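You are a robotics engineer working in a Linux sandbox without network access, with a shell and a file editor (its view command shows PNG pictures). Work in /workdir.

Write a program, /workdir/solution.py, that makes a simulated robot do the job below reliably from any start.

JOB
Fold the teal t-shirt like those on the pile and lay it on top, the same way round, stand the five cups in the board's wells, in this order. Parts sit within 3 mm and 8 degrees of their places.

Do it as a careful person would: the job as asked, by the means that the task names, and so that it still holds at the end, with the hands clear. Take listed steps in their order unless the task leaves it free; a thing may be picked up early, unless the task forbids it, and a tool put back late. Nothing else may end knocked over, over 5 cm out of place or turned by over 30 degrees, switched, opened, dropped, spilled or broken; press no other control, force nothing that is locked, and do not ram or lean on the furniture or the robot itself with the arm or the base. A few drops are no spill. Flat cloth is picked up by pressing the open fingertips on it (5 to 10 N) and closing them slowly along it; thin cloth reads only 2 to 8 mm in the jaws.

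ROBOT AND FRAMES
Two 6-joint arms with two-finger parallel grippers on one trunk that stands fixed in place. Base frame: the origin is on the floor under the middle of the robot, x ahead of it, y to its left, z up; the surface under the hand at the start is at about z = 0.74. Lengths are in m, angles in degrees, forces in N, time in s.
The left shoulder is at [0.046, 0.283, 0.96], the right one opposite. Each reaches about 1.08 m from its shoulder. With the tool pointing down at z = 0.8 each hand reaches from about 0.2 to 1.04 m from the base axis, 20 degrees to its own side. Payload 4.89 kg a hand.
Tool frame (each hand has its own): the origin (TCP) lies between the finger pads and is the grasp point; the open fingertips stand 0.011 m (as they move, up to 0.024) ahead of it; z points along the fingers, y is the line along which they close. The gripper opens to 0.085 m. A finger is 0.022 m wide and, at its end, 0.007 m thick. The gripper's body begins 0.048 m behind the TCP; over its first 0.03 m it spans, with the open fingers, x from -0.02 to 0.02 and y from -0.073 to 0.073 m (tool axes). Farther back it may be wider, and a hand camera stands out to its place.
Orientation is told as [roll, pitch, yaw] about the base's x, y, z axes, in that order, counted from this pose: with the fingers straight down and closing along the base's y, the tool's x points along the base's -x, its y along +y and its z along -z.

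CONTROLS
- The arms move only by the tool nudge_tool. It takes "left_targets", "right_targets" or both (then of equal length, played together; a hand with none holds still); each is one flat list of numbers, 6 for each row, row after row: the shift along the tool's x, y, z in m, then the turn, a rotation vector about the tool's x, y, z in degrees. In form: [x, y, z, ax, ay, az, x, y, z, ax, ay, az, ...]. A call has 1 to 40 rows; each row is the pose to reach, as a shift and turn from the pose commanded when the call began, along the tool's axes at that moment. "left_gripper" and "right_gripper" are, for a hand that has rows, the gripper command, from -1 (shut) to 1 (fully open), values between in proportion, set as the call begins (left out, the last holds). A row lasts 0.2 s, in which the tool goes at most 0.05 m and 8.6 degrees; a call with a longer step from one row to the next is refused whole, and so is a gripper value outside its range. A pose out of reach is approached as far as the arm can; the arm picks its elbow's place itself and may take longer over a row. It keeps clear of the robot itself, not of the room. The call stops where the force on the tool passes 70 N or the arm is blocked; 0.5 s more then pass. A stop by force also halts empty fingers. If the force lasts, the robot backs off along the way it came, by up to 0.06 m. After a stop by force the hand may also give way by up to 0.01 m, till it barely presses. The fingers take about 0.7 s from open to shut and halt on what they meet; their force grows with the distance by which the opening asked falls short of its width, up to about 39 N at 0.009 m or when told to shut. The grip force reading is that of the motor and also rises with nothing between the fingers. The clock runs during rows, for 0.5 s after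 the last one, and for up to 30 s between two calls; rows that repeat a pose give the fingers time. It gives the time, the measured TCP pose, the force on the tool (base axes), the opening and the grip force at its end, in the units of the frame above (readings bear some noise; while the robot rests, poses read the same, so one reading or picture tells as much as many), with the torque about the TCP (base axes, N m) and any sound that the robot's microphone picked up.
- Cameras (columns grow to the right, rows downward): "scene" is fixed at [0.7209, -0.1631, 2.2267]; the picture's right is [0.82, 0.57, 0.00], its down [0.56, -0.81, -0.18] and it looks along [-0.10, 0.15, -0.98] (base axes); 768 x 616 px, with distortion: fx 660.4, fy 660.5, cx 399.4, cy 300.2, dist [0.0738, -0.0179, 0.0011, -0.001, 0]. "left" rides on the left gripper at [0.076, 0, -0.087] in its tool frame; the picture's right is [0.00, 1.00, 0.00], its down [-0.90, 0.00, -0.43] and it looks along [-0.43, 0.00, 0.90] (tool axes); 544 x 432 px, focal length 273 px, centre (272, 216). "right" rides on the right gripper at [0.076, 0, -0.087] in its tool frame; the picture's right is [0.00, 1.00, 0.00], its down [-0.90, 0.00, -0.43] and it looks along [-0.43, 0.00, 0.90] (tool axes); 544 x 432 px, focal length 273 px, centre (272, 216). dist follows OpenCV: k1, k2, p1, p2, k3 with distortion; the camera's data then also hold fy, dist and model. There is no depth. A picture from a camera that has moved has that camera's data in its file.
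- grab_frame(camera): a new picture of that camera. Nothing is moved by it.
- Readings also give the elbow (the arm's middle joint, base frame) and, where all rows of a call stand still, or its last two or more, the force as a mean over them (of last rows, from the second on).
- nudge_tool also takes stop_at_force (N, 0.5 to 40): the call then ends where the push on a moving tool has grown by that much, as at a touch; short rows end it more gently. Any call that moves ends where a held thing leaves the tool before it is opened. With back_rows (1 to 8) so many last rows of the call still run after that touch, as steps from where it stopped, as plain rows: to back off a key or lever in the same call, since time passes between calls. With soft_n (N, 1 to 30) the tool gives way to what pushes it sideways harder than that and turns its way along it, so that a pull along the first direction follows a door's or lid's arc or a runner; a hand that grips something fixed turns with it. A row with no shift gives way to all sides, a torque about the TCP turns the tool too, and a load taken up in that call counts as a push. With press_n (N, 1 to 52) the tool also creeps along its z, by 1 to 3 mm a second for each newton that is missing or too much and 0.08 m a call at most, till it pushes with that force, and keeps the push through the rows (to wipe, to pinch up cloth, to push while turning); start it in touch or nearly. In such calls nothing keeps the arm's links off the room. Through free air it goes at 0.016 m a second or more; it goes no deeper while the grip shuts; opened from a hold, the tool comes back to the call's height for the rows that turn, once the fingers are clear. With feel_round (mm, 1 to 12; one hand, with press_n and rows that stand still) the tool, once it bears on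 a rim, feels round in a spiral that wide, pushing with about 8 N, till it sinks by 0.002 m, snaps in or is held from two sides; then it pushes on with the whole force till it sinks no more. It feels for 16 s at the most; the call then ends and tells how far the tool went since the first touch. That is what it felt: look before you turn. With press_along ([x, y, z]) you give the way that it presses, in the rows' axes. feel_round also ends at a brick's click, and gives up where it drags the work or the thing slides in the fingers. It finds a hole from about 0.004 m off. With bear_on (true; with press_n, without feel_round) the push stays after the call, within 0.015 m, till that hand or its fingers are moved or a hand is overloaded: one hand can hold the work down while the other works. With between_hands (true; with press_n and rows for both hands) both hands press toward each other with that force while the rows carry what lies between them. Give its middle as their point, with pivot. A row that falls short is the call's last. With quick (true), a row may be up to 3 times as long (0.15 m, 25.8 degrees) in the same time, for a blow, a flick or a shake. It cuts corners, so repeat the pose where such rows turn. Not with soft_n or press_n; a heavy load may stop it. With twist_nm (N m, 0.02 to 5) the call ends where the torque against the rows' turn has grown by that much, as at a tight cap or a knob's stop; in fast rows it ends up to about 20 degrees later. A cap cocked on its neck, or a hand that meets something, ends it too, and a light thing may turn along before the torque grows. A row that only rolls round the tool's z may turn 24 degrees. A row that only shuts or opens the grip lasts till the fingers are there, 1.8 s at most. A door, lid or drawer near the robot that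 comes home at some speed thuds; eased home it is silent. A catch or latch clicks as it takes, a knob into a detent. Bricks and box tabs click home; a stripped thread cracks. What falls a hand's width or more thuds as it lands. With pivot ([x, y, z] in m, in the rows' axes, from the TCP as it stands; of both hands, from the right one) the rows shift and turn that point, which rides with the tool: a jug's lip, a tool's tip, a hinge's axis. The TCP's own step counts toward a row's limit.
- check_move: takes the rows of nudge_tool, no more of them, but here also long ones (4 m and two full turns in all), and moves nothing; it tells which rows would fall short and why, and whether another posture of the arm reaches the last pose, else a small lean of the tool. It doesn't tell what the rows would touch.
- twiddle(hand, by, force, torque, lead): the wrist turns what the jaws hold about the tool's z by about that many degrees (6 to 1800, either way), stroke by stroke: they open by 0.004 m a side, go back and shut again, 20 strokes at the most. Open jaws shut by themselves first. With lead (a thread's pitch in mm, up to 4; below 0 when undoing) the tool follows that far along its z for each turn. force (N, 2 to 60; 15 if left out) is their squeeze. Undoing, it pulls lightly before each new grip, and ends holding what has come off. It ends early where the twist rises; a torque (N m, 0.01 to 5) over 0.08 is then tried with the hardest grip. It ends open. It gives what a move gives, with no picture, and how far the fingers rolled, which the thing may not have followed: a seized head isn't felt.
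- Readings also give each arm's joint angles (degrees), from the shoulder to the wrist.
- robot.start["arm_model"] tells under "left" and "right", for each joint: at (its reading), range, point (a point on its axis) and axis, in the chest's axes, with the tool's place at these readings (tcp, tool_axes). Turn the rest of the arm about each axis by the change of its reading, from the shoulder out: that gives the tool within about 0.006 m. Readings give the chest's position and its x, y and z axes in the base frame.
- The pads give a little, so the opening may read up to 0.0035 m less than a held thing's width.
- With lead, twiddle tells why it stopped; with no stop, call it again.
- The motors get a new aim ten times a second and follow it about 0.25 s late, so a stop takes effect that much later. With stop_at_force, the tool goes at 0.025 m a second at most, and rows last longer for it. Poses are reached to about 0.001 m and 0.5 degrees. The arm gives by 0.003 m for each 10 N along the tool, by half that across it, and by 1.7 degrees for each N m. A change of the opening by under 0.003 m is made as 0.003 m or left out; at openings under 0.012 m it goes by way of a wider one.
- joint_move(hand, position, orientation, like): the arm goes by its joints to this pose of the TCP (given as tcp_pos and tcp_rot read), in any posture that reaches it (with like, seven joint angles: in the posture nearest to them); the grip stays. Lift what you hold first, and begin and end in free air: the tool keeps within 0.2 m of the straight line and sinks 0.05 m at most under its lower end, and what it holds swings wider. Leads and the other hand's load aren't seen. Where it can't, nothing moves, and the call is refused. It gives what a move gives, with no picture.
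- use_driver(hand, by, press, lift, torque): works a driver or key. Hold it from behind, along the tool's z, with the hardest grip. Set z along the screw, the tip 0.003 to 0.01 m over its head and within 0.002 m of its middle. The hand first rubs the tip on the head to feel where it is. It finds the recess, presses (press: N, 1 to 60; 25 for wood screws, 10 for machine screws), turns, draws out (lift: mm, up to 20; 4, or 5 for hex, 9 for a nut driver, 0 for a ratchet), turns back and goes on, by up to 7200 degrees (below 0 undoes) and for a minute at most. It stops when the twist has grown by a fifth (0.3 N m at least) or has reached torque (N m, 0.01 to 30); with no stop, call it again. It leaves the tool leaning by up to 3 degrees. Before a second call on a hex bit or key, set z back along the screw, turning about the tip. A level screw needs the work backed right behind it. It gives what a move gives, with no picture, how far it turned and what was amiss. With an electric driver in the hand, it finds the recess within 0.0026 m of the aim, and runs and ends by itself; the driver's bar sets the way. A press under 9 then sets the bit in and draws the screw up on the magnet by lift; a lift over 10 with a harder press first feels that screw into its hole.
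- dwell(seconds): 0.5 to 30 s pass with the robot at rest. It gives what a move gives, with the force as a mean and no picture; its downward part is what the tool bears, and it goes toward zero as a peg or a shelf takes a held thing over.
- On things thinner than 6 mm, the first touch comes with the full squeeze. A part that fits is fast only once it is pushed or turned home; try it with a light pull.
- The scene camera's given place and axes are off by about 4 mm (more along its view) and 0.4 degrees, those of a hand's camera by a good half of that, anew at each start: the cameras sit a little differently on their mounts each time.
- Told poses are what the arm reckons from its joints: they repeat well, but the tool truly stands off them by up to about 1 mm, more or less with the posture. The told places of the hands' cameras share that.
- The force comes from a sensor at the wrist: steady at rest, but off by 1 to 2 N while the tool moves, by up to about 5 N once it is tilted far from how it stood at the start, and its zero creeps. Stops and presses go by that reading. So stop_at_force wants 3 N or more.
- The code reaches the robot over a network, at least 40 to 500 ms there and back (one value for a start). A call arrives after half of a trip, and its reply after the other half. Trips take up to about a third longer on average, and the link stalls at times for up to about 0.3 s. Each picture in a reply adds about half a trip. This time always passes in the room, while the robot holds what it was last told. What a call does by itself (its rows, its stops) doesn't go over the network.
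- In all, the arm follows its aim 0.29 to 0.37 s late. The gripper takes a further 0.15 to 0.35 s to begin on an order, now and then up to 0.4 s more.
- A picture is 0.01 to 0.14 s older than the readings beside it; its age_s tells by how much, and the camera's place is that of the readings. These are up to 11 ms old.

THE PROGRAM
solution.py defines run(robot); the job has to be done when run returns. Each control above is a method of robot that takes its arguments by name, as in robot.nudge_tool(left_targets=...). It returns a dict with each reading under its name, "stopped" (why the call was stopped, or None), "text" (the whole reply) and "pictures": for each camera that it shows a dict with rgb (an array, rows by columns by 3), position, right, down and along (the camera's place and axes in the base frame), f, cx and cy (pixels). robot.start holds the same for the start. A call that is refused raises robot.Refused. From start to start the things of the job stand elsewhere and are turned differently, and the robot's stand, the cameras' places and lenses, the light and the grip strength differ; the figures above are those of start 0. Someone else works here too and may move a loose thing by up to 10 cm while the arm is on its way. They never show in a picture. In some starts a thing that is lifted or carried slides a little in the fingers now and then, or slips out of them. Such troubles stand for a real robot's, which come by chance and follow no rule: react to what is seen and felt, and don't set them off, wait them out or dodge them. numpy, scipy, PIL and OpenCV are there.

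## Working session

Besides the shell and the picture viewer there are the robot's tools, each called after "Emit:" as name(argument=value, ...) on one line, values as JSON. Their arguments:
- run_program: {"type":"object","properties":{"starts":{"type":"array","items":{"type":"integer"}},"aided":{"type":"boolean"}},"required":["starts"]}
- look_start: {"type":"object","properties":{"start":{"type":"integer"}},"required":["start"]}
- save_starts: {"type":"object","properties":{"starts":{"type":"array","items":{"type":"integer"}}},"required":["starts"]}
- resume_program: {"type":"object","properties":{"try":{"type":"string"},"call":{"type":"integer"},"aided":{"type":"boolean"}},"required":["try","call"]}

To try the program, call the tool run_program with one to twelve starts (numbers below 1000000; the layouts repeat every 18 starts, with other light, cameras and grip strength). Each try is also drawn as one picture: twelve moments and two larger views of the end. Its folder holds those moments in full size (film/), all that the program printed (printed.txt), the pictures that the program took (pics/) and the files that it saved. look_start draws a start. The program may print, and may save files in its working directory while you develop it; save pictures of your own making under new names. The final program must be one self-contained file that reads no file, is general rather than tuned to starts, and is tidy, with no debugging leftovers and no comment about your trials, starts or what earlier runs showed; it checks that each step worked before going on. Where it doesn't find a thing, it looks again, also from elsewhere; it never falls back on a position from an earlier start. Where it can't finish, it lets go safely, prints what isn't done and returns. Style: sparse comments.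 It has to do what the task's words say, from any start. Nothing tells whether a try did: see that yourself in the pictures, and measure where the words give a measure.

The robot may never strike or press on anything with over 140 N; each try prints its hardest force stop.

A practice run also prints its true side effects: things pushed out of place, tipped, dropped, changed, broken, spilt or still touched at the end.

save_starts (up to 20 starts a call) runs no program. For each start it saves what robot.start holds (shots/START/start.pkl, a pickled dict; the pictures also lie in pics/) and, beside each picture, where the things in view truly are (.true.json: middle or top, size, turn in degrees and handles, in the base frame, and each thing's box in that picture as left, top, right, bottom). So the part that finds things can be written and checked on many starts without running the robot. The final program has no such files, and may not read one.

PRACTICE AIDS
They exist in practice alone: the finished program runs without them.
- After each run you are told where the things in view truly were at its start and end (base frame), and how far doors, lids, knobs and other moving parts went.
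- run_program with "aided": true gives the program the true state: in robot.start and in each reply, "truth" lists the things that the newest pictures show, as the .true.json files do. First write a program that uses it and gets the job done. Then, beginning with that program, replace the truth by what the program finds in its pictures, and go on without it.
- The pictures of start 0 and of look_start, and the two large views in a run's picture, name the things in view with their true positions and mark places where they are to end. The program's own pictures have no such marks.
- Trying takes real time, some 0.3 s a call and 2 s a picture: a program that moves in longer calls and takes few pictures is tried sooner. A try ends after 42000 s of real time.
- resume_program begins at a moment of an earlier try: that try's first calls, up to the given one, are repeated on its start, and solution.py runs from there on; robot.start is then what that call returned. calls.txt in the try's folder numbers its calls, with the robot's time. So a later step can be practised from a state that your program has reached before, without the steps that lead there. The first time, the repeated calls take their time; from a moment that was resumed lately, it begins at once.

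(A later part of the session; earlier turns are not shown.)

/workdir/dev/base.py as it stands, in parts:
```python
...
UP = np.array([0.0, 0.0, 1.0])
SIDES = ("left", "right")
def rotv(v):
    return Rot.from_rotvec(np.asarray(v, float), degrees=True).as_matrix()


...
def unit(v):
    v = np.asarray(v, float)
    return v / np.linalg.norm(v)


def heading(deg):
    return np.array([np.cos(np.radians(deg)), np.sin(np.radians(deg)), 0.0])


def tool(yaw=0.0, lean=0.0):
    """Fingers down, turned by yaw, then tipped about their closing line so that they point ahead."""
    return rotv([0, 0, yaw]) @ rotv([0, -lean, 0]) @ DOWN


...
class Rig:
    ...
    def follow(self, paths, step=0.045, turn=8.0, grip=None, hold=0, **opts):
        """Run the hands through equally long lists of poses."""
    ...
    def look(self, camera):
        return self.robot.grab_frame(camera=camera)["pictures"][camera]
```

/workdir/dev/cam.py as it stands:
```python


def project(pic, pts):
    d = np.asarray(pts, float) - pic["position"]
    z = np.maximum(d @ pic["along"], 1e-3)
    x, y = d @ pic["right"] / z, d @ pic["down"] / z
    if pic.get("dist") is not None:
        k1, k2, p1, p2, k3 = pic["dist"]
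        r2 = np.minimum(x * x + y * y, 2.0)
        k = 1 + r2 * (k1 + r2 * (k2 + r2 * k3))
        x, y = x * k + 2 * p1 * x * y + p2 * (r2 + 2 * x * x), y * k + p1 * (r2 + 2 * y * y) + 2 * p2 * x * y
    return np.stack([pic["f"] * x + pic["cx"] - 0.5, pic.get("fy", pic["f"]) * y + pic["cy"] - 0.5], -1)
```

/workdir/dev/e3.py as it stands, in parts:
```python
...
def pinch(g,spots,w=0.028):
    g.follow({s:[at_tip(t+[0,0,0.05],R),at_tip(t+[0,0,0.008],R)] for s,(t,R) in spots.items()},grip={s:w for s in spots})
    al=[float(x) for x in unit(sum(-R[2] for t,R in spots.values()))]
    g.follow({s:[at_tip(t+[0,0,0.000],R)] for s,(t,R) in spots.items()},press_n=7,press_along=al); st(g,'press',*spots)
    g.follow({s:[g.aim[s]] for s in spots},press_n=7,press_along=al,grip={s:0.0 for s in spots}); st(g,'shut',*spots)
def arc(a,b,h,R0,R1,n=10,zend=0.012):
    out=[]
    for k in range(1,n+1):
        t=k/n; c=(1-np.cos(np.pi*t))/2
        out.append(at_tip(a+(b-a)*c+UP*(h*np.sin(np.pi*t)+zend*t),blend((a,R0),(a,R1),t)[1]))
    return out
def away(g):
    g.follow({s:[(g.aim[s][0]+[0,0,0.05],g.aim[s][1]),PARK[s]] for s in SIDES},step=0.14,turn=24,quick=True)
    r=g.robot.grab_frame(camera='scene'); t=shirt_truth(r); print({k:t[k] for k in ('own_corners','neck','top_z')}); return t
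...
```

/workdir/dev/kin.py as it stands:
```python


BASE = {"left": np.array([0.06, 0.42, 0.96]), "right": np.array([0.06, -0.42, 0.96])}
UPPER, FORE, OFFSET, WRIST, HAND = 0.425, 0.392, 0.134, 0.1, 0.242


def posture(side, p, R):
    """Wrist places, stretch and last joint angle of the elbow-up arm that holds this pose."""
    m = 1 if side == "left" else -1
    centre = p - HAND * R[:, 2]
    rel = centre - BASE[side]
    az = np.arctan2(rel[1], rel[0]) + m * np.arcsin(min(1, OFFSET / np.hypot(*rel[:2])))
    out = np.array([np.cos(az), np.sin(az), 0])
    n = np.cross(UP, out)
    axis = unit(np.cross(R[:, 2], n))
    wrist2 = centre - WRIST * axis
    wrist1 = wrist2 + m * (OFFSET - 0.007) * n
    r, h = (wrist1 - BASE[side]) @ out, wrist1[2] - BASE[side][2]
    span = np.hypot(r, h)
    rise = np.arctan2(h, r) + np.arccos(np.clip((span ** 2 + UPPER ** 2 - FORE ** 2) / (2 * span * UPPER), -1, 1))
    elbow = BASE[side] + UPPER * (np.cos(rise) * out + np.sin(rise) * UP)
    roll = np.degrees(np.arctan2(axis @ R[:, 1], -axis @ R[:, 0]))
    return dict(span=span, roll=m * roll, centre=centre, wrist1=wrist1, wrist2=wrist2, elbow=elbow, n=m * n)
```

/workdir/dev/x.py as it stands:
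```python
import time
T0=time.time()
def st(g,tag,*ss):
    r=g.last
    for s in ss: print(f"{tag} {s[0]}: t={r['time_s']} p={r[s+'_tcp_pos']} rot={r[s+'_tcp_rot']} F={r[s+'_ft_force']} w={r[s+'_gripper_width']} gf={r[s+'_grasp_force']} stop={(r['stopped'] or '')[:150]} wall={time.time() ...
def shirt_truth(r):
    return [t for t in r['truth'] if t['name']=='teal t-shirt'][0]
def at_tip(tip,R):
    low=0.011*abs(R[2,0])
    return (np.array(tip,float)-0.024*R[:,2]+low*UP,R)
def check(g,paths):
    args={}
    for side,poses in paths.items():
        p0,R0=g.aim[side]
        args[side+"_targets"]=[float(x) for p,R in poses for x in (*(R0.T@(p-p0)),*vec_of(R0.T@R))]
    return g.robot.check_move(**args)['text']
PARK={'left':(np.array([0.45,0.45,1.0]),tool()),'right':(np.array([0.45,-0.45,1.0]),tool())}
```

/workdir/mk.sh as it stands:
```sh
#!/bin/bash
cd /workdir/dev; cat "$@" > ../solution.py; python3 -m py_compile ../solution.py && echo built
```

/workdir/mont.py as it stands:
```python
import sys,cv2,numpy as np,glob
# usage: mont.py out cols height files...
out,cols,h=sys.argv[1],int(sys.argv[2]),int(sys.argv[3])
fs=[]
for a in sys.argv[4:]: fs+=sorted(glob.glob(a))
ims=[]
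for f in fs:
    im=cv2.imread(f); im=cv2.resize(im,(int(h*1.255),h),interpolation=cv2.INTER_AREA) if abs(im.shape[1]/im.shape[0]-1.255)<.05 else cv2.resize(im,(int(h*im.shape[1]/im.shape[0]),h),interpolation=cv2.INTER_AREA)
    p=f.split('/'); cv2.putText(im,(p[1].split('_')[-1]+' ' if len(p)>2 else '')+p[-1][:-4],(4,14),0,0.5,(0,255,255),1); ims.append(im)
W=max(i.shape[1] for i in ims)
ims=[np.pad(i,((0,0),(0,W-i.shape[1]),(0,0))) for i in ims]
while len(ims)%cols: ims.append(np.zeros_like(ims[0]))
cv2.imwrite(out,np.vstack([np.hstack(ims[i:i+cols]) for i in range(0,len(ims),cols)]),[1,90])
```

View /workdir/v/b.jpg

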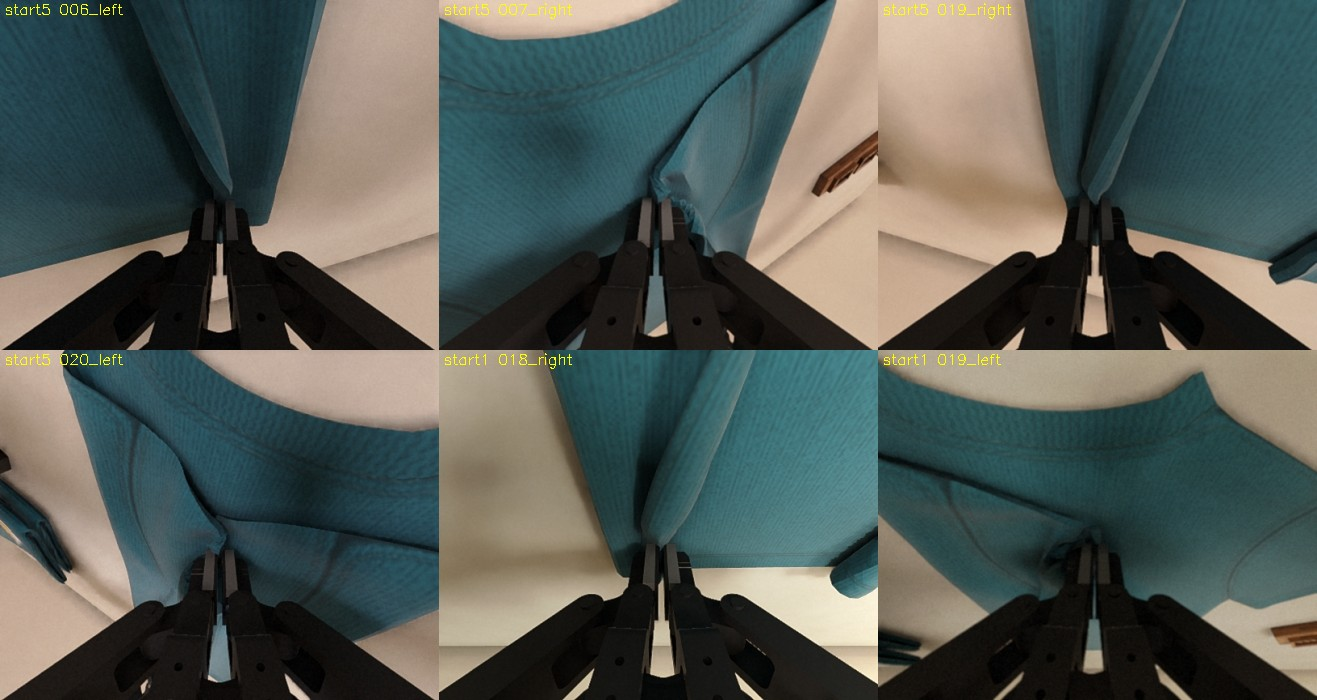

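```bash
cd /workdir/dev && sed -n '1,/^def side/p' e3.py | head -n -1 > x2.py && cat > e4.py <<'EOF'
def run(robot):
    g=Rig(robot)
    az=-5.8; e=heading(az); n=heading(az+90)
    C=np.array([0.510,0.094,0.744])
    a={'left':C+0.066*n,'right':C-0.066*n}
    R={'left':tool(az-90,20),'right':tool(az+90,20)}
    g.follow({s:[at_tip(a[s]+[0,0,0.10],R[s])] for s in a},step=0.1,turn=20,quick=True)
    pinch(g,{s:(a[s],R[s]) for s in a},0.04)
    for s in a: g.look(s)
    paths={s:arc(a[s],a[s]+0.35*e,0.13,R[s],R[s],n=14,zend=0.025) for s in a}
    g.follow({s:p[:7] for s,p in paths.items()}); st(g,'mid',*a)
    for s in a: g.look(s)
    g.follow({s:p[7:10] for s,p in paths.items()})
    for s in a: g.look(s)
    g.follow({s:p[10:] for s,p in paths.items()}); st(g,'end',*a)
    for s in a: g.look(s)
    g.follow({s:[g.aim[s]] for s in a},grip={s:0.025 for s in a},hold=1)
    g.follow({s:[(g.aim[s][0]+0.04*e,g.aim[s][1])] for s in a},step=0.012)
    away(g)
    g.follow({'right':[(np.array([0.6,0.05,0.92]),tool(0,0))]},step=0.1,turn=20,quick=True,grip={'right':0.085})
    g.look('right')
    g.follow({'right':[(np.array([0.76,-0.13,0.86]),tool(90,25))]},step=0.1,turn=20,quick=True)
    g.look('right')
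EOF
../mk.sh base.py kin.py x.py x2.py e4.py
```

```text
built
```

Emit:
resume_program(try="005_start5", call=20, aided=true)

```text
start 5: the program ran to its end; ended at 63 s after 23 calls; force stops 0; side effects: none; picture: runs/006_start5/film.png
truly, at the start (base frame, m): teal t-shirt middle [0.684, 0.05, 0.742], its own corners (two of the hem, then the upper outer ends) [[0.916, 0.216, 0.742], [0.915, -0.117, 0.742], [0.569, -0.203, 0.743], [0.569, 0.302, 0.743]], the middle of its top edge [0.481, 0.05, 0.742], 100% lying open; prize board middle [0.749, 0.432, 0.75], turned -172.0 degrees; prize cup middle [0.672, -0.459, 0.771], turned -148.0 degrees; prize cup middle [0.494, -0.184, 0.771], turned -74.0 degrees; prize cup middle [0.643, -0.239, 0.771], turned 59.0 degrees; prize cup middle [0.578, -0.373, 0.771], turned -13.0 degrees; prize cup middle [0.55, -0.438, 0.771], turned 40.0 degrees
truly, at the end (base frame, m): teal t-shirt middle [0.809, 0.055, 0.752], its own corners (two of the hem, then the upper outer ends) [[0.898, 0.09, 0.754], [0.884, -0.001, 0.754], [0.858, 0.066, 0.745], [0.827, 0.022, 0.749]], the middle of its top edge [0.92, 0.051, 0.742], 29% lying open; prize board middle [0.749, 0.432, 0.75], turned -172.0 degrees; prize cup middle [0.491, -0.182, 0.771], turned -73.0 degrees; prize cup middle [0.578, -0.373, 0.771], turned -13.0 degrees; folded teal t-shirt middle [0.822, -0.303, 0.771], turned -98.0 degrees; folded teal t-shirt middle [0.815, -0.308, 0.75], turned -100.0 degrees
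press l: t=37.5 p=[0.5165, 0.1691, 0.7686] rot=[0.2, -19.7, -96.1] F=[-0.5, -0.2, 6.1] w=0.0408 gf=0.9 stop= wall=431
press r: t=37.5 p=[0.5024, 0.0181, 0.7677] rot=[-0.1, -19.7, 84.2] F=[0.6, -1.6, 6.6] w=0.0403 gf=0.4 stop= wall=431
shut l: t=43.3 p=[0.517, 0.1693, 0.7703] rot=[0.5, -19.7, -96.3] F=[1.4, -1.2, 7.3] w=0.0035 gf=11.5 stop= wall=550
shut r: t=43.3 p=[0.5034, 0.0185, 0.7696] rot=[0.0, -19.8, 84.1] F=[2.6, -0.7, 7.1] w=0.0061 gf=11.9 stop= wall=550
mid l: t=46.1 p=[0.6922, 0.1499, 0.9083] rot=[-0.8, -19.8, -95.4] F=[-0.5, -1.0, -0.3] w=0.0035 gf=11.2 stop= wall=596
mid r: t=46.1 p=[0.6752, 0.0029, 0.9101] rot=[0.0, -19.8, 84.1] F=[0.6, -1.2, 0.0] w=0.0045 gf=34.1 stop= wall=596
end l: t=50.4 p=[0.8648, 0.1325, 0.7887] rot=[-0.7, -19.9, -95.4] F=[-0.7, -0.8, 0.6] w=0.0035 gf=11.5 stop= wall=664
end r: t=50.4 p=[0.8493, -0.0144, 0.7919] rot=[0.2, -19.8, 84.2] F=[0.7, -0.8, 1.1] w=0.0045 gf=34.1 stop= wall=664
{'own_corners': [[0.898, 0.09, 0.754], [0.884, -0.001, 0.754], [0.858, 0.066, 0.745], [0.827, 0.022, 0.749]], 'neck': [0.92, 0.051, 0.742], 'top_z': 0.775}
```

```bash
cd /workdir; ls runs; python3 mont.py v/b.jpg 4 320 'runs/006*/pics/0[0-9][0-9]_*.png'
```

```text
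002_start10
003_start1
004_start1
004_start17
004_start5
005_start1
005_start5
006_start5
```

View /workdir/v/b.jpg

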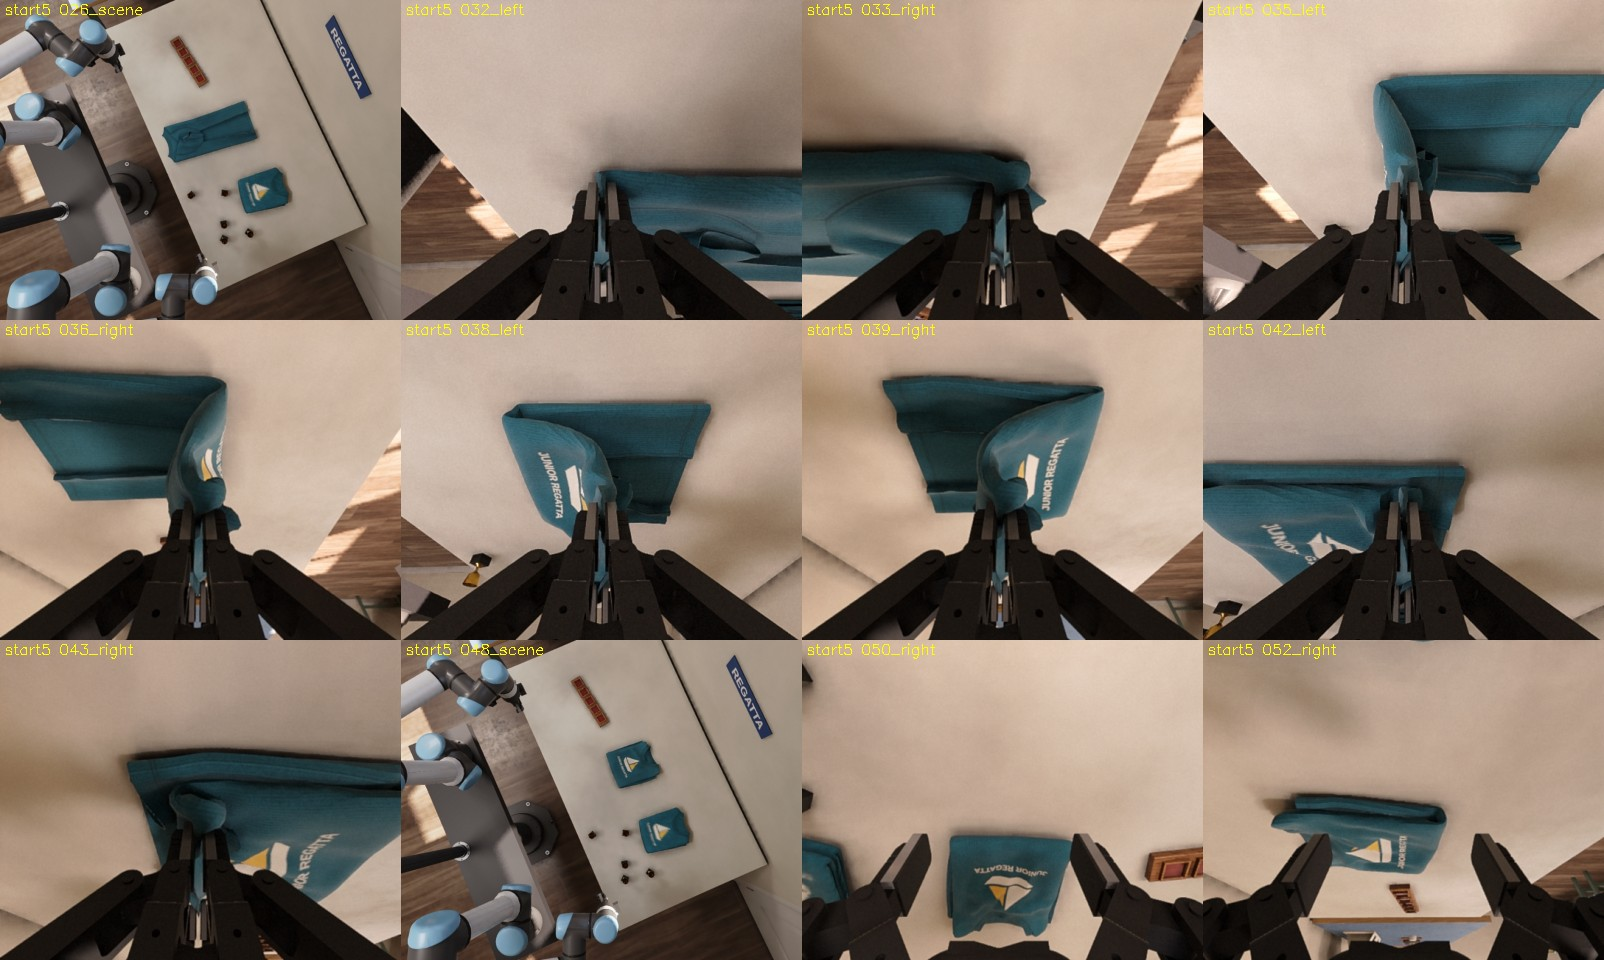

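```bash
cd /workdir; python3 top.py v/a.jpg 1 0.64 1.0 -0.45 0.2 1500 runs/006_start5/pics/048_scene.png; python3 -c "
import cv2,numpy as np
a=cv2.imread('v/a.jpg')
b=cv2.imread('runs/006_start5/pics/050_right.png')[240:410,170:390]; c=cv2.imread('runs/006_start5/pics/052_right.png')[180:350,70:350]
r=np.hstack([b,c]); r=cv2.resize(r,(a.shape[1],int(170*a.shape[1]/500)),interpolation=cv2.INTER_CUBIC); r=(255*(r/255.)**.7).astype(np.uint8)
cv2.imwrite('v/a.jpg',np.vstack([a,r]))"; cat runs/006_start5/calls.txt | tail -26 | tr '\n' ';'
```

```text
18 30.5 s nudge_tool;19 32.6 s nudge_tool;20 32.8 s grab_frame;21 35.0 s nudge_tool;22 36.4 s nudge_tool;23 37.5 s nudge_tool;24 43.3 s nudge_tool;25 43.5 s grab_frame;26 43.8 s grab_frame;27 46.1 s nudge_tool;28 46.3 s grab_frame;29 46.6 s grab_frame;30 48.1 s nudge_tool;31 48.3 s grab_frame;32 48.5 s grab_frame;33 50.4 s nudge_tool;34 50.6 s grab_frame;35 50.9 s grab_frame;36 52.8 s nudge_tool;37 54.4 s nudge_tool;38 57.6 s nudge_tool;39 57.8 s grab_frame;40 60.1 s nudge_tool;41 60.3 s grab_frame;42 62.2 s nudge_tool;43 62.4 s grab_frame;
```

View /workdir/v/a.jpg

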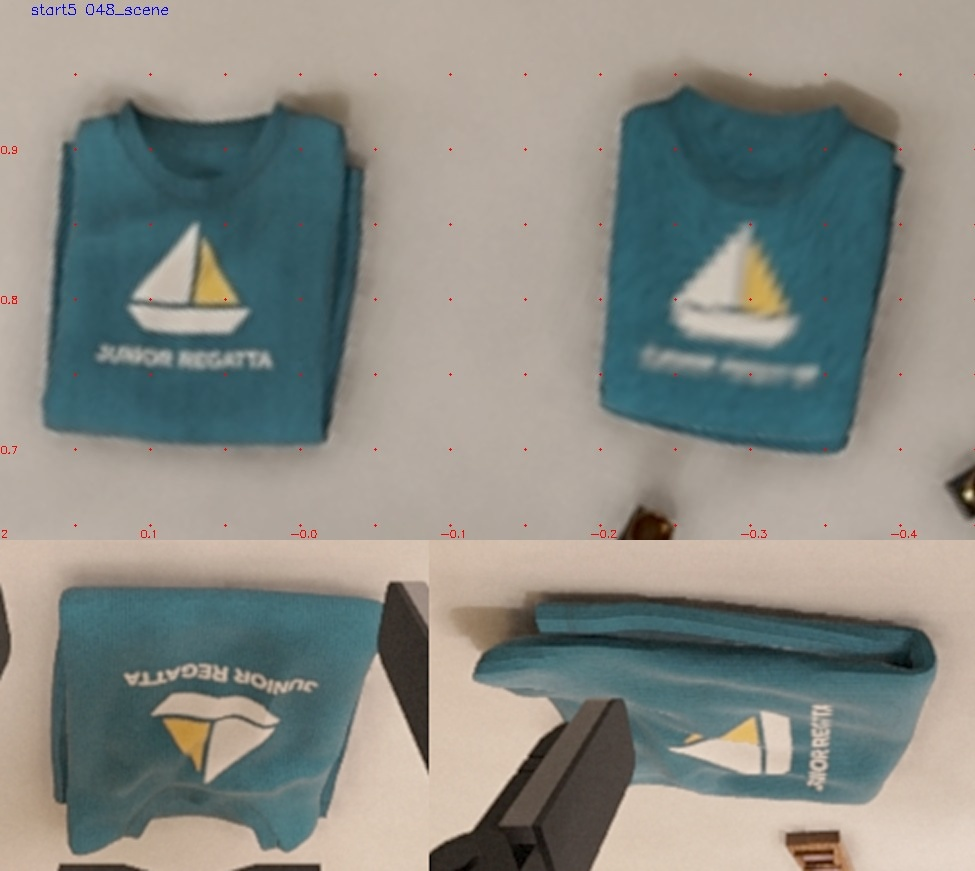

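```bash
cd /workdir/dev
cat > e5.py <<'EOF'
def pitched(az,pitch):
    return rotv([0,0,az])@rotv([0,-pitch,0])@tool(90)
def tipy(tip,R): return (np.array(tip,float)-0.024*R[:,2],R)
def run(robot):
    g=Rig(robot); s='right'
    az=-4; e=heading(az); w=0.036
    F=np.array([0.708,0.078,0.742])
    R=pitched(az,15); a=F+e*(w/2-0.004)+UP*0.006
    g.follow({s:[tipy(a+UP*0.08,R)],'left':[(np.array([0.62,0.33,0.85]),tool(-75,25))]},step=0.1,turn=20,quick=True,grip={s:w})
    g.follow({s:[tipy(a+UP*0.012,R)]})
    al=[float(x) for x in -R[2]]
    g.follow({s:[tipy(a+UP*0.002,R)]},press_n=7,press_along=al); st(g,'press',s)
    g.look(s)
    g.follow({s:[g.aim[s]]},press_n=7,press_along=al,grip={s:0}); st(g,'shut',s)
    g.look(s)
    L=0.21
    up=[tipy(a+e*L*(1-np.cos(t))*0.8+UP*(0.27*np.sin(t)),R) for t in np.linspace(0,np.pi/2,9)[1:]]
    g.follow({s:up[:4]}); g.look(s)
    g.follow({s:up[4:]}); st(g,'up',s)
    g.follow({'left':[(np.array([0.72,0.33,0.93]),tool(-60,45))]},step=0.1,turn=20,quick=True)
    g.look('left')
    pz=-8; pe=heading(pz); N=np.array([0.709,-0.287,0.783])
    g.follow({s:[tipy(N+pe*0.235+UP*0.235,pitched(pz,20))]}); g.look('left')
    path=[tipy(N+pe*x+UP*z,pitched(pz,p)) for x,z,p in [(0.23,0.205,20),(0.19,0.17,25),(0.12,0.11,35),(0.06,0.05,45),(0.03,0.025,50),(0.012,0.016,50)]]
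    g.follow({s:path[:3]},step=0.03); g.look('left'); g.look(s)
    g.follow({s:path[3:]},step=0.03); st(g,'down',s); g.look(s)
    g.follow({s:[g.aim[s]]},grip={s:0.025},hold=1)
    g.follow({s:[(g.aim[s][0]-0.035*pe+0.015*UP,g.aim[s][1])]},step=0.015)
    away(g)
    g.follow({'right':[(np.array([0.72,-0.29,0.95]),tool(0,0))]},step=0.1,turn=20,quick=True,grip={'right':0.085})
    g.look('right')
EOF
../mk.sh base.py kin.py x.py x2.py e5.py
```

```text
built
```

Emit:
resume_program(try="006_start5", call=39, aided=true)

```text
start 5: the program ran to its end; ended at 90 s after 24 calls; force stops 0; side effects: none; picture: runs/007_start5/film.png
truly, at the start (base frame, m): teal t-shirt middle [0.684, 0.05, 0.742], its own corners (two of the hem, then the upper outer ends) [[0.916, 0.216, 0.742], [0.915, -0.117, 0.742], [0.569, -0.203, 0.743], [0.569, 0.302, 0.743]], the middle of its top edge [0.481, 0.05, 0.742], 100% lying open; prize board middle [0.749, 0.432, 0.75], turned -172.0 degrees; prize cup middle [0.672, -0.459, 0.771], turned -148.0 degrees; prize cup middle [0.494, -0.184, 0.771], turned -74.0 degrees; prize cup middle [0.643, -0.239, 0.771], turned 59.0 degrees; prize cup middle [0.578, -0.373, 0.771], turned -13.0 degrees; prize cup middle [0.55, -0.438, 0.771], turned 40.0 degrees
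truly, at the end (base frame, m): teal t-shirt middle [0.822, -0.308, 0.803], its own corners (two of the hem, then the upper outer ends) [[0.874, -0.281, 0.793], [0.84, -0.324, 0.789], [0.887, -0.297, 0.791], [0.872, -0.346, 0.803]], the middle of its top edge [0.909, -0.334, 0.786], 24% lying open; prize board middle [0.749, 0.432, 0.75], turned -172.0 degrees; prize cup middle [0.672, -0.459, 0.771], turned -148.0 degrees; prize cup middle [0.491, -0.182, 0.771], turned -73.0 degrees; prize cup middle [0.643, -0.239, 0.771], turned 59.0 degrees; prize cup middle [0.578, -0.373, 0.771], turned -13.0 degrees; prize cup middle [0.55, -0.438, 0.771], turned 40.0 degrees; folded teal t-shirt middle [0.822, -0.303, 0.771], turned -98.0 degrees; folded teal t-shirt middle [0.815, -0.308, 0.75], turned -100.0 degrees
press r: t=64.3 p=[0.7157, 0.0775, 0.7727] rot=[-14.8, -0.1, 85.9] F=[-0.5, 0.4, 1.7] w=0.0365 gf=0.0 stop= wall=323
shut r: t=67.0 p=[0.716, 0.0778, 0.7709] rot=[-14.9, -0.2, 85.9] F=[-1.2, 0.0, 5.4] w=0.0035 gf=33.3 stop= wall=353
up r: t=71.7 p=[0.8454, 0.0676, 1.031] rot=[-15.2, 0.1, 85.9] F=[-0.6, 0.2, 0.5] w=0.0035 gf=33.6 stop= wall=403
down r: t=81.3 p=[0.7034, -0.2858, 0.8147] rot=[-50.0, -0.2, 82.1] F=[1.4, 1.1, 1.6] w=0.0035 gf=33.6 stop= wall=503
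{'own_corners': [[0.874, -0.281, 0.793], [0.84, -0.324, 0.789], [0.887, -0.297, 0.791], [0.872, -0.346, 0.803]], 'neck': [0.909, -0.334, 0.786], 'top_z': 0.835}
```

```bash
cd /workdir; python3 mont.py v/b.jpg 4 320 'runs/007*/pics/0[0-9][0-9]_*.png'
```

```text
(no output)
```

View /workdir/v/b.jpg

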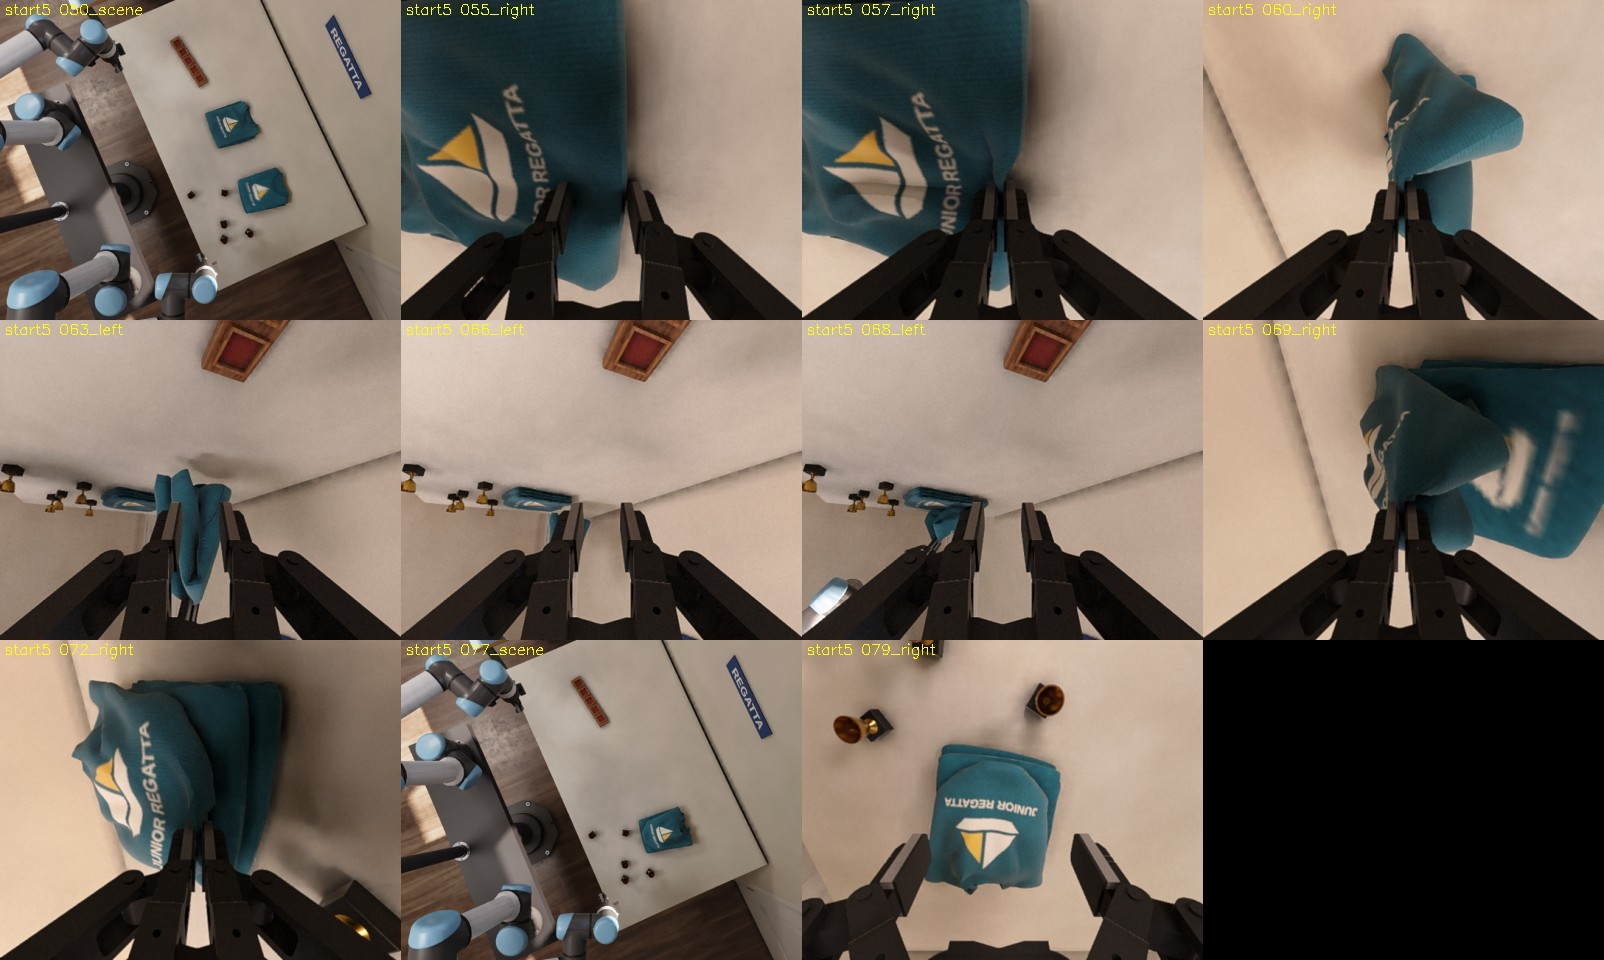

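```bash
cd /workdir/dev
cat >> x2.py <<'EOF'
def pitched(az,pitch):
    return rotv([0,0,az])@rotv([0,-pitch,0])@tool(90)
def tipy(tip,R): return (np.array(tip,float)-0.024*R[:,2],R)
def final_looks(g):
    away(g)
    g.follow({'right':[(np.array([0.76,-0.29,0.97]),tool(0,0))]},step=0.1,turn=20,quick=True,grip={'right':0.085})
    g.look('right')
EOF
cat > e6.py <<'EOF'
def run(robot):
    g=Rig(robot); s='right'
    az=-4; e=heading(az); w=0.036
    F=np.array([0.708,0.078,0.742])
    R=pitched(az,15); a=F+e*(w/2-0.004)+UP*0.006
    g.follow({s:[tipy(a+UP*0.08,R)]},step=0.1,turn=20,quick=True,grip={s:w})
    g.follow({s:[tipy(a+UP*0.012,R)]})
    al=[float(x) for x in -R[2]]
    g.follow({s:[tipy(a+UP*0.002,R)]},press_n=7,press_along=al)
    g.follow({s:[g.aim[s]]},press_n=7,press_along=al,grip={s:0}); st(g,'shut',s)
    R0=pitched(0,0)
    P=lambda x,z,p=0:tipy([x,0.0,0.742+z],pitched(0,p))
    g.follow({s:[tipy(a+e*0.03+UP*0.08,R),tipy(a+e*0.08+UP*0.2,R),tipy(a+e*0.08+UP*0.26,R),P(0.56,0.26),P(0.57,0.21),P(0.62,0.16,-5),P(0.70,0.09,-15),P(0.76,0.04,-25),P(0.80,0.02,-25),P(0.83,0.02,-20)]}); g.look(s); g.look('scene')
    g.follow({s:[P(0.80,0.08,-10),P(0.72,0.18),P(0.68,0.28)]}); g.look(s)
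    pz=-8; pe=heading(pz); N=np.array([0.709,-0.287,0.783])
    g.follow({s:[tipy(N+pe*0.26+UP*0.245,pitched(pz,20))]})
    path=[tipy(N+pe*x+UP*z,pitched(pz,p)) for x,z,p in [(0.25,0.205,20),(0.21,0.17,25),(0.14,0.10,35),(0.08,0.04,45),(0.05,0.02,50),(0.012,0.016,50)]]
    g.follow({s:path[:3]},step=0.03); g.look(s)
    g.follow({s:path[3:]},step=0.03); st(g,'down',s); g.look(s)
    g.follow({s:[g.aim[s]]},grip={s:0.025},hold=1)
    g.follow({s:[(g.aim[s][0]-0.035*pe+0.015*UP,g.aim[s][1])]},step=0.015)
    final_looks(g)
EOF
../mk.sh base.py kin.py x.py x2.py e6.py
```

```text
built
```

Emit:
resume_program(try="006_start5", call=39, aided=true)

```text
start 5: the program ran to its end; ended at 91 s after 20 calls; force stops 0; side effects: none; picture: runs/008_start5/film.png
truly, at the start (base frame, m): teal t-shirt middle [0.684, 0.05, 0.742], its own corners (two of the hem, then the upper outer ends) [[0.916, 0.216, 0.742], [0.915, -0.117, 0.742], [0.569, -0.203, 0.743], [0.569, 0.302, 0.743]], the middle of its top edge [0.481, 0.05, 0.742], 100% lying open; prize board middle [0.749, 0.432, 0.75], turned -172.0 degrees; prize cup middle [0.672, -0.459, 0.771], turned -148.0 degrees; prize cup middle [0.494, -0.184, 0.771], turned -74.0 degrees; prize cup middle [0.643, -0.239, 0.771], turned 59.0 degrees; prize cup middle [0.578, -0.373, 0.771], turned -13.0 degrees; prize cup middle [0.55, -0.438, 0.771], turned 40.0 degrees
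truly, at the end (base frame, m): teal t-shirt middle [0.829, -0.307, 0.803], its own corners (two of the hem, then the upper outer ends) [[0.921, -0.288, 0.783], [0.884, -0.286, 0.783], [0.906, -0.293, 0.788], [0.902, -0.333, 0.789]], the middle of its top edge [0.911, -0.345, 0.79], 23% lying open; prize board middle [0.749, 0.432, 0.75], turned -172.0 degrees; prize cup middle [0.672, -0.459, 0.771], turned -148.0 degrees; prize cup middle [0.491, -0.182, 0.771], turned -73.0 degrees; prize cup middle [0.643, -0.239, 0.771], turned 59.0 degrees; prize cup middle [0.578, -0.373, 0.771], turned -13.0 degrees; prize cup middle [0.55, -0.438, 0.771], turned 40.0 degrees; folded teal t-shirt middle [0.822, -0.303, 0.771], turned -98.0 degrees; folded teal t-shirt middle [0.815, -0.308, 0.75], turned -100.0 degrees
shut r: t=66.0 p=[0.7164, 0.0777, 0.7698] rot=[-15.1, -0.4, 85.8] F=[-0.4, 1.2, 6.0] w=0.0035 gf=33.6 stop= wall=46
down r: t=82.7 p=[0.7019, -0.286, 0.8158] rot=[-50.0, 0.0, 81.9] F=[0.9, 0.8, 0.8] w=0.0035 gf=34.0 stop= wall=273
{'own_corners': [[0.921, -0.288, 0.783], [0.884, -0.286, 0.783], [0.906, -0.293, 0.788], [0.902, -0.333, 0.789]], 'neck': [0.911, -0.345, 0.79], 'top_z': 0.833}
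```

```bash
cd /workdir; python3 mont.py v/b.jpg 4 300 'runs/008*/pics/0[0-9][0-9]_*.png'
cd dev; cat > e7.py <<'EOF'
def run(robot):
    g=Rig(robot); s='right'
    az=-4; w=0.04
    E=np.array([0.812,-0.033,0.742])
    def RR(az,p): return rotv([0,0,az])@rotv([p,0,0])@tool(0,0)
    n=heading(az+90)
    R=RR(az,18); a=E+n*(w/2-0.004)+UP*0.008
    g.follow({s:[tipy(a+UP*0.08,R)]},step=0.1,turn=20,quick=True,grip={s:w})
    g.follow({s:[tipy(a+UP*0.016,R)]})
    al=[float(x) for x in -R[2]]
    g.follow({s:[tipy(a+UP*0.001,R)]},press_n=8,press_along=al); st(g,'press',s); g.look(s)
    g.follow({s:[g.aim[s]]},press_n=8,press_along=al,grip={s:0}); st(g,'shut',s); g.look(s)
    pz=-8; pn=heading(pz+90); C=np.array([0.822,-0.303,0.781])-0.005*heading(pz)
    P=lambda v,z,p:tipy(C+pn*v+UP*z,RR(pz,p))
    g.follow({s:[P(0.22,0.0,35),P(0.15,0.05,50)]},step=0.03); g.look(s)
    g.follow({s:[P(0.09,0.06,55),P(0.04,0.045,55)]},step=0.03); g.look(s); g.look('scene')
    g.follow({s:[P(0.0,0.025,55),P(-0.075,0.02,55)]},step=0.03); st(g,'down',s); g.look(s)
    g.follow({s:[g.aim[s]]},grip={s:0.03},hold=1)
    g.follow({s:[(g.aim[s][0]-0.035*pn+0.015*UP,g.aim[s][1])]},step=0.015)
    final_looks(g)
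EOF
../mk.sh base.py kin.py x.py x2.py e7.py
```

```text
built
```

View /workdir/v/b.jpg

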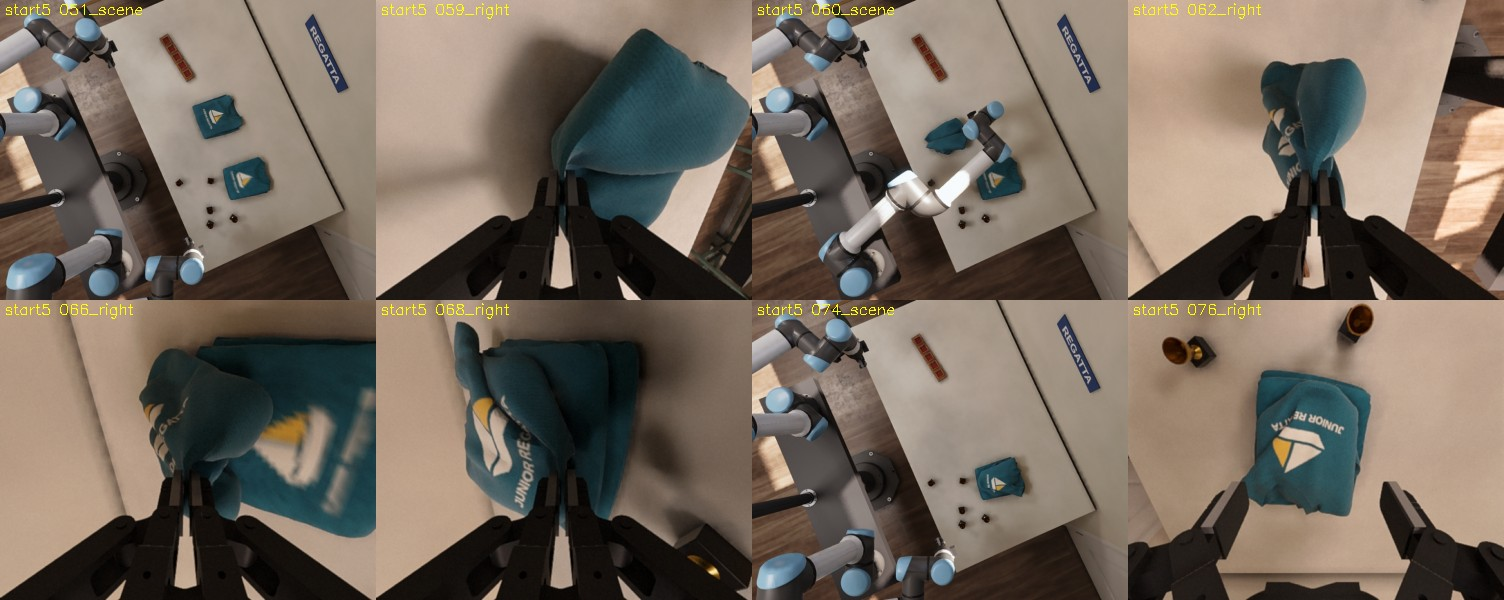

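Emit:
resume_program(try="006_start5", call=39, aided=true)

```text
start 5: the program ran to its end; ended at 85 s after 19 calls; force stops 0; side effects: none; picture: runs/009_start5/film.png
truly, at the start (base frame, m): teal t-shirt middle [0.684, 0.05, 0.742], its own corners (two of the hem, then the upper outer ends) [[0.916, 0.216, 0.742], [0.915, -0.117, 0.742], [0.569, -0.203, 0.743], [0.569, 0.302, 0.743]], the middle of its top edge [0.481, 0.05, 0.742], 100% lying open; prize board middle [0.749, 0.432, 0.75], turned -172.0 degrees; prize cup middle [0.672, -0.459, 0.771], turned -148.0 degrees; prize cup middle [0.494, -0.184, 0.771], turned -74.0 degrees; prize cup middle [0.643, -0.239, 0.771], turned 59.0 degrees; prize cup middle [0.578, -0.373, 0.771], turned -13.0 degrees; prize cup middle [0.55, -0.438, 0.771], turned 40.0 degrees
truly, at the end (base frame, m): teal t-shirt middle [0.813, -0.284, 0.792], its own corners (two of the hem, then the upper outer ends) [[0.9, -0.229, 0.778], [0.873, -0.357, 0.795], [0.857, -0.271, 0.786], [0.826, -0.316, 0.79]], the middle of its top edge [0.913, -0.323, 0.786], 27% lying open; prize board middle [0.749, 0.432, 0.75], turned -172.0 degrees; prize cup middle [0.672, -0.459, 0.771], turned -148.0 degrees; prize cup middle [0.491, -0.182, 0.771], turned -73.0 degrees; prize cup middle [0.643, -0.239, 0.771], turned 59.0 degrees; prize cup middle [0.578, -0.373, 0.771], turned -13.0 degrees; prize cup middle [0.55, -0.438, 0.771], turned 40.0 degrees; folded teal t-shirt middle [0.823, -0.324, 0.771], turned -95.0 degrees; folded teal t-shirt middle [0.816, -0.313, 0.75], turned -99.0 degrees
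press r: t=63.2 p=[0.8128, -0.0243, 0.7729] rot=[18.2, 0.0, -4.1] F=[-0.4, -0.8, 3.3] w=0.0403 gf=0.1 stop= wall=17
shut r: t=70.2 p=[0.8135, -0.024, 0.7696] rot=[18.1, -0.2, -4.1] F=[-0.5, -1.0, 9.0] w=0.0051 gf=33.9 stop= wall=114
down r: t=77.3 p=[0.8032, -0.3964, 0.8108] rot=[54.9, 0.3, -8.0] F=[2.6, -1.4, -0.3] w=0.0048 gf=34.1 stop= wall=239
{'own_corners': [[0.9, -0.229, 0.778], [0.873, -0.357, 0.795], [0.857, -0.271, 0.786], [0.826, -0.316, 0.79]], 'neck': [0.913, -0.323, 0.786], 'top_z': 0.831}
```

```bash
cd /workdir; python3 mont.py v/b.jpg 4 300 $(ls runs/009*/pics/0[0-9][0-9]_*.png | tail -8)
```

```text
(no output)
```

View /workdir/v/b.jpg

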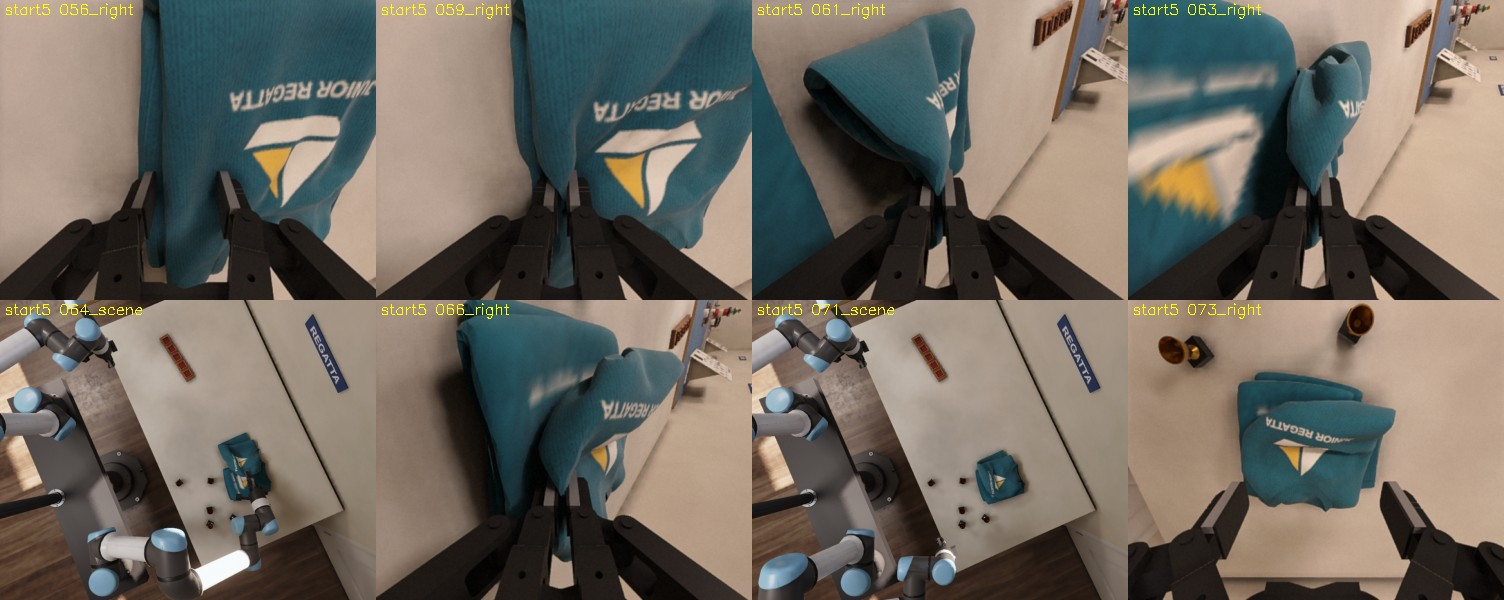

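```bash
cd /workdir/dev
cat > e8.py <<'EOF'
def corner(az,m,pitch,lean):
    return rotv([0,0,az])@rotv([0,-pitch,0])@tool(-m*90,lean)
M={'left':1,'right':-1}
def run(robot):
    g=Rig(robot)
    az=-4; e=heading(az); n=heading(az+90); w=0.038
    F=np.array([0.708,0.076,0.742])
    R={s:corner(az,M[s],16,30) for s in SIDES}
    a={s:F+e*(w/2-0.005)+UP*0.006+M[s]*0.068*n for s in SIDES}
    g.follow({s:[at_tip(a[s]+UP*0.08,R[s])] for s in a},step=0.1,turn=20,quick=True,grip={s:w for s in a})
    g.follow({s:[at_tip(a[s]+UP*0.016,R[s])] for s in a})
    al=[float(x) for x in unit(sum(-R[s][2] for s in a))]
    g.follow({s:[at_tip(a[s]+UP*0.003,R[s])] for s in a},press_n=7,press_along=al); st(g,'press',*a)
    g.follow({s:[g.aim[s]] for s in a},press_n=7,press_along=al,grip={s:0 for s in a}); st(g,'shut',*a)
    for s in a: g.look(s)
    def both(pts):
        return {s:[tipy(c+M[s]*0.072*heading(z+90),corner(z,M[s],p,30)) for c,z,p in pts] for s in SIDES}
    A=F+e*0.014
    g.follow(both([(A+e*0.01+UP*0.05,az,16),(A+e*0.05+UP*0.13,az,16),(A+e*0.11+UP*0.21,az,25),(A+e*0.13+UP*0.28,az,35)])); st(g,'up',*a)
    for s in a: g.look(s)
    pz=-8; pe=heading(pz); N=np.array([0.709,-0.287,0.783])
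    pts=[(N+pe*x+UP*z,pz,p) for x,z,p in [(0.12,0.245,50),(0.195,0.235,60),(0.195,0.20,60),(0.17,0.16,60),(0.12,0.11,55),(0.06,0.055,50),(0.03,0.03,45),(0.012,0.016,45)]]
    P=both(pts)
    for s in a: print(s,[round(posture(s,*q)['span'],3) for q in P[s]],[round(posture(s,*q)['wrist1'][2],3) for q in P[s]])
    print(check(g,P)[:400])
    g.follow({s:P[s][:3] for s in a}); st(g,'touch',*a)
    for s in a: g.look(s)
    g.follow({s:P[s][3:] for s in a},step=0.03); st(g,'down',*a)
    for s in a: g.look(s)
    g.follow({s:[g.aim[s]] for s in a},grip={s:0.022 for s in a},hold=1)
    g.follow({s:[(g.aim[s][0]-0.035*pe+0.015*UP,g.aim[s][1])] for s in a},step=0.015)
    final_looks(g)
EOF
../mk.sh base.py kin.py x.py x2.py e8.py
```

```text
built
```

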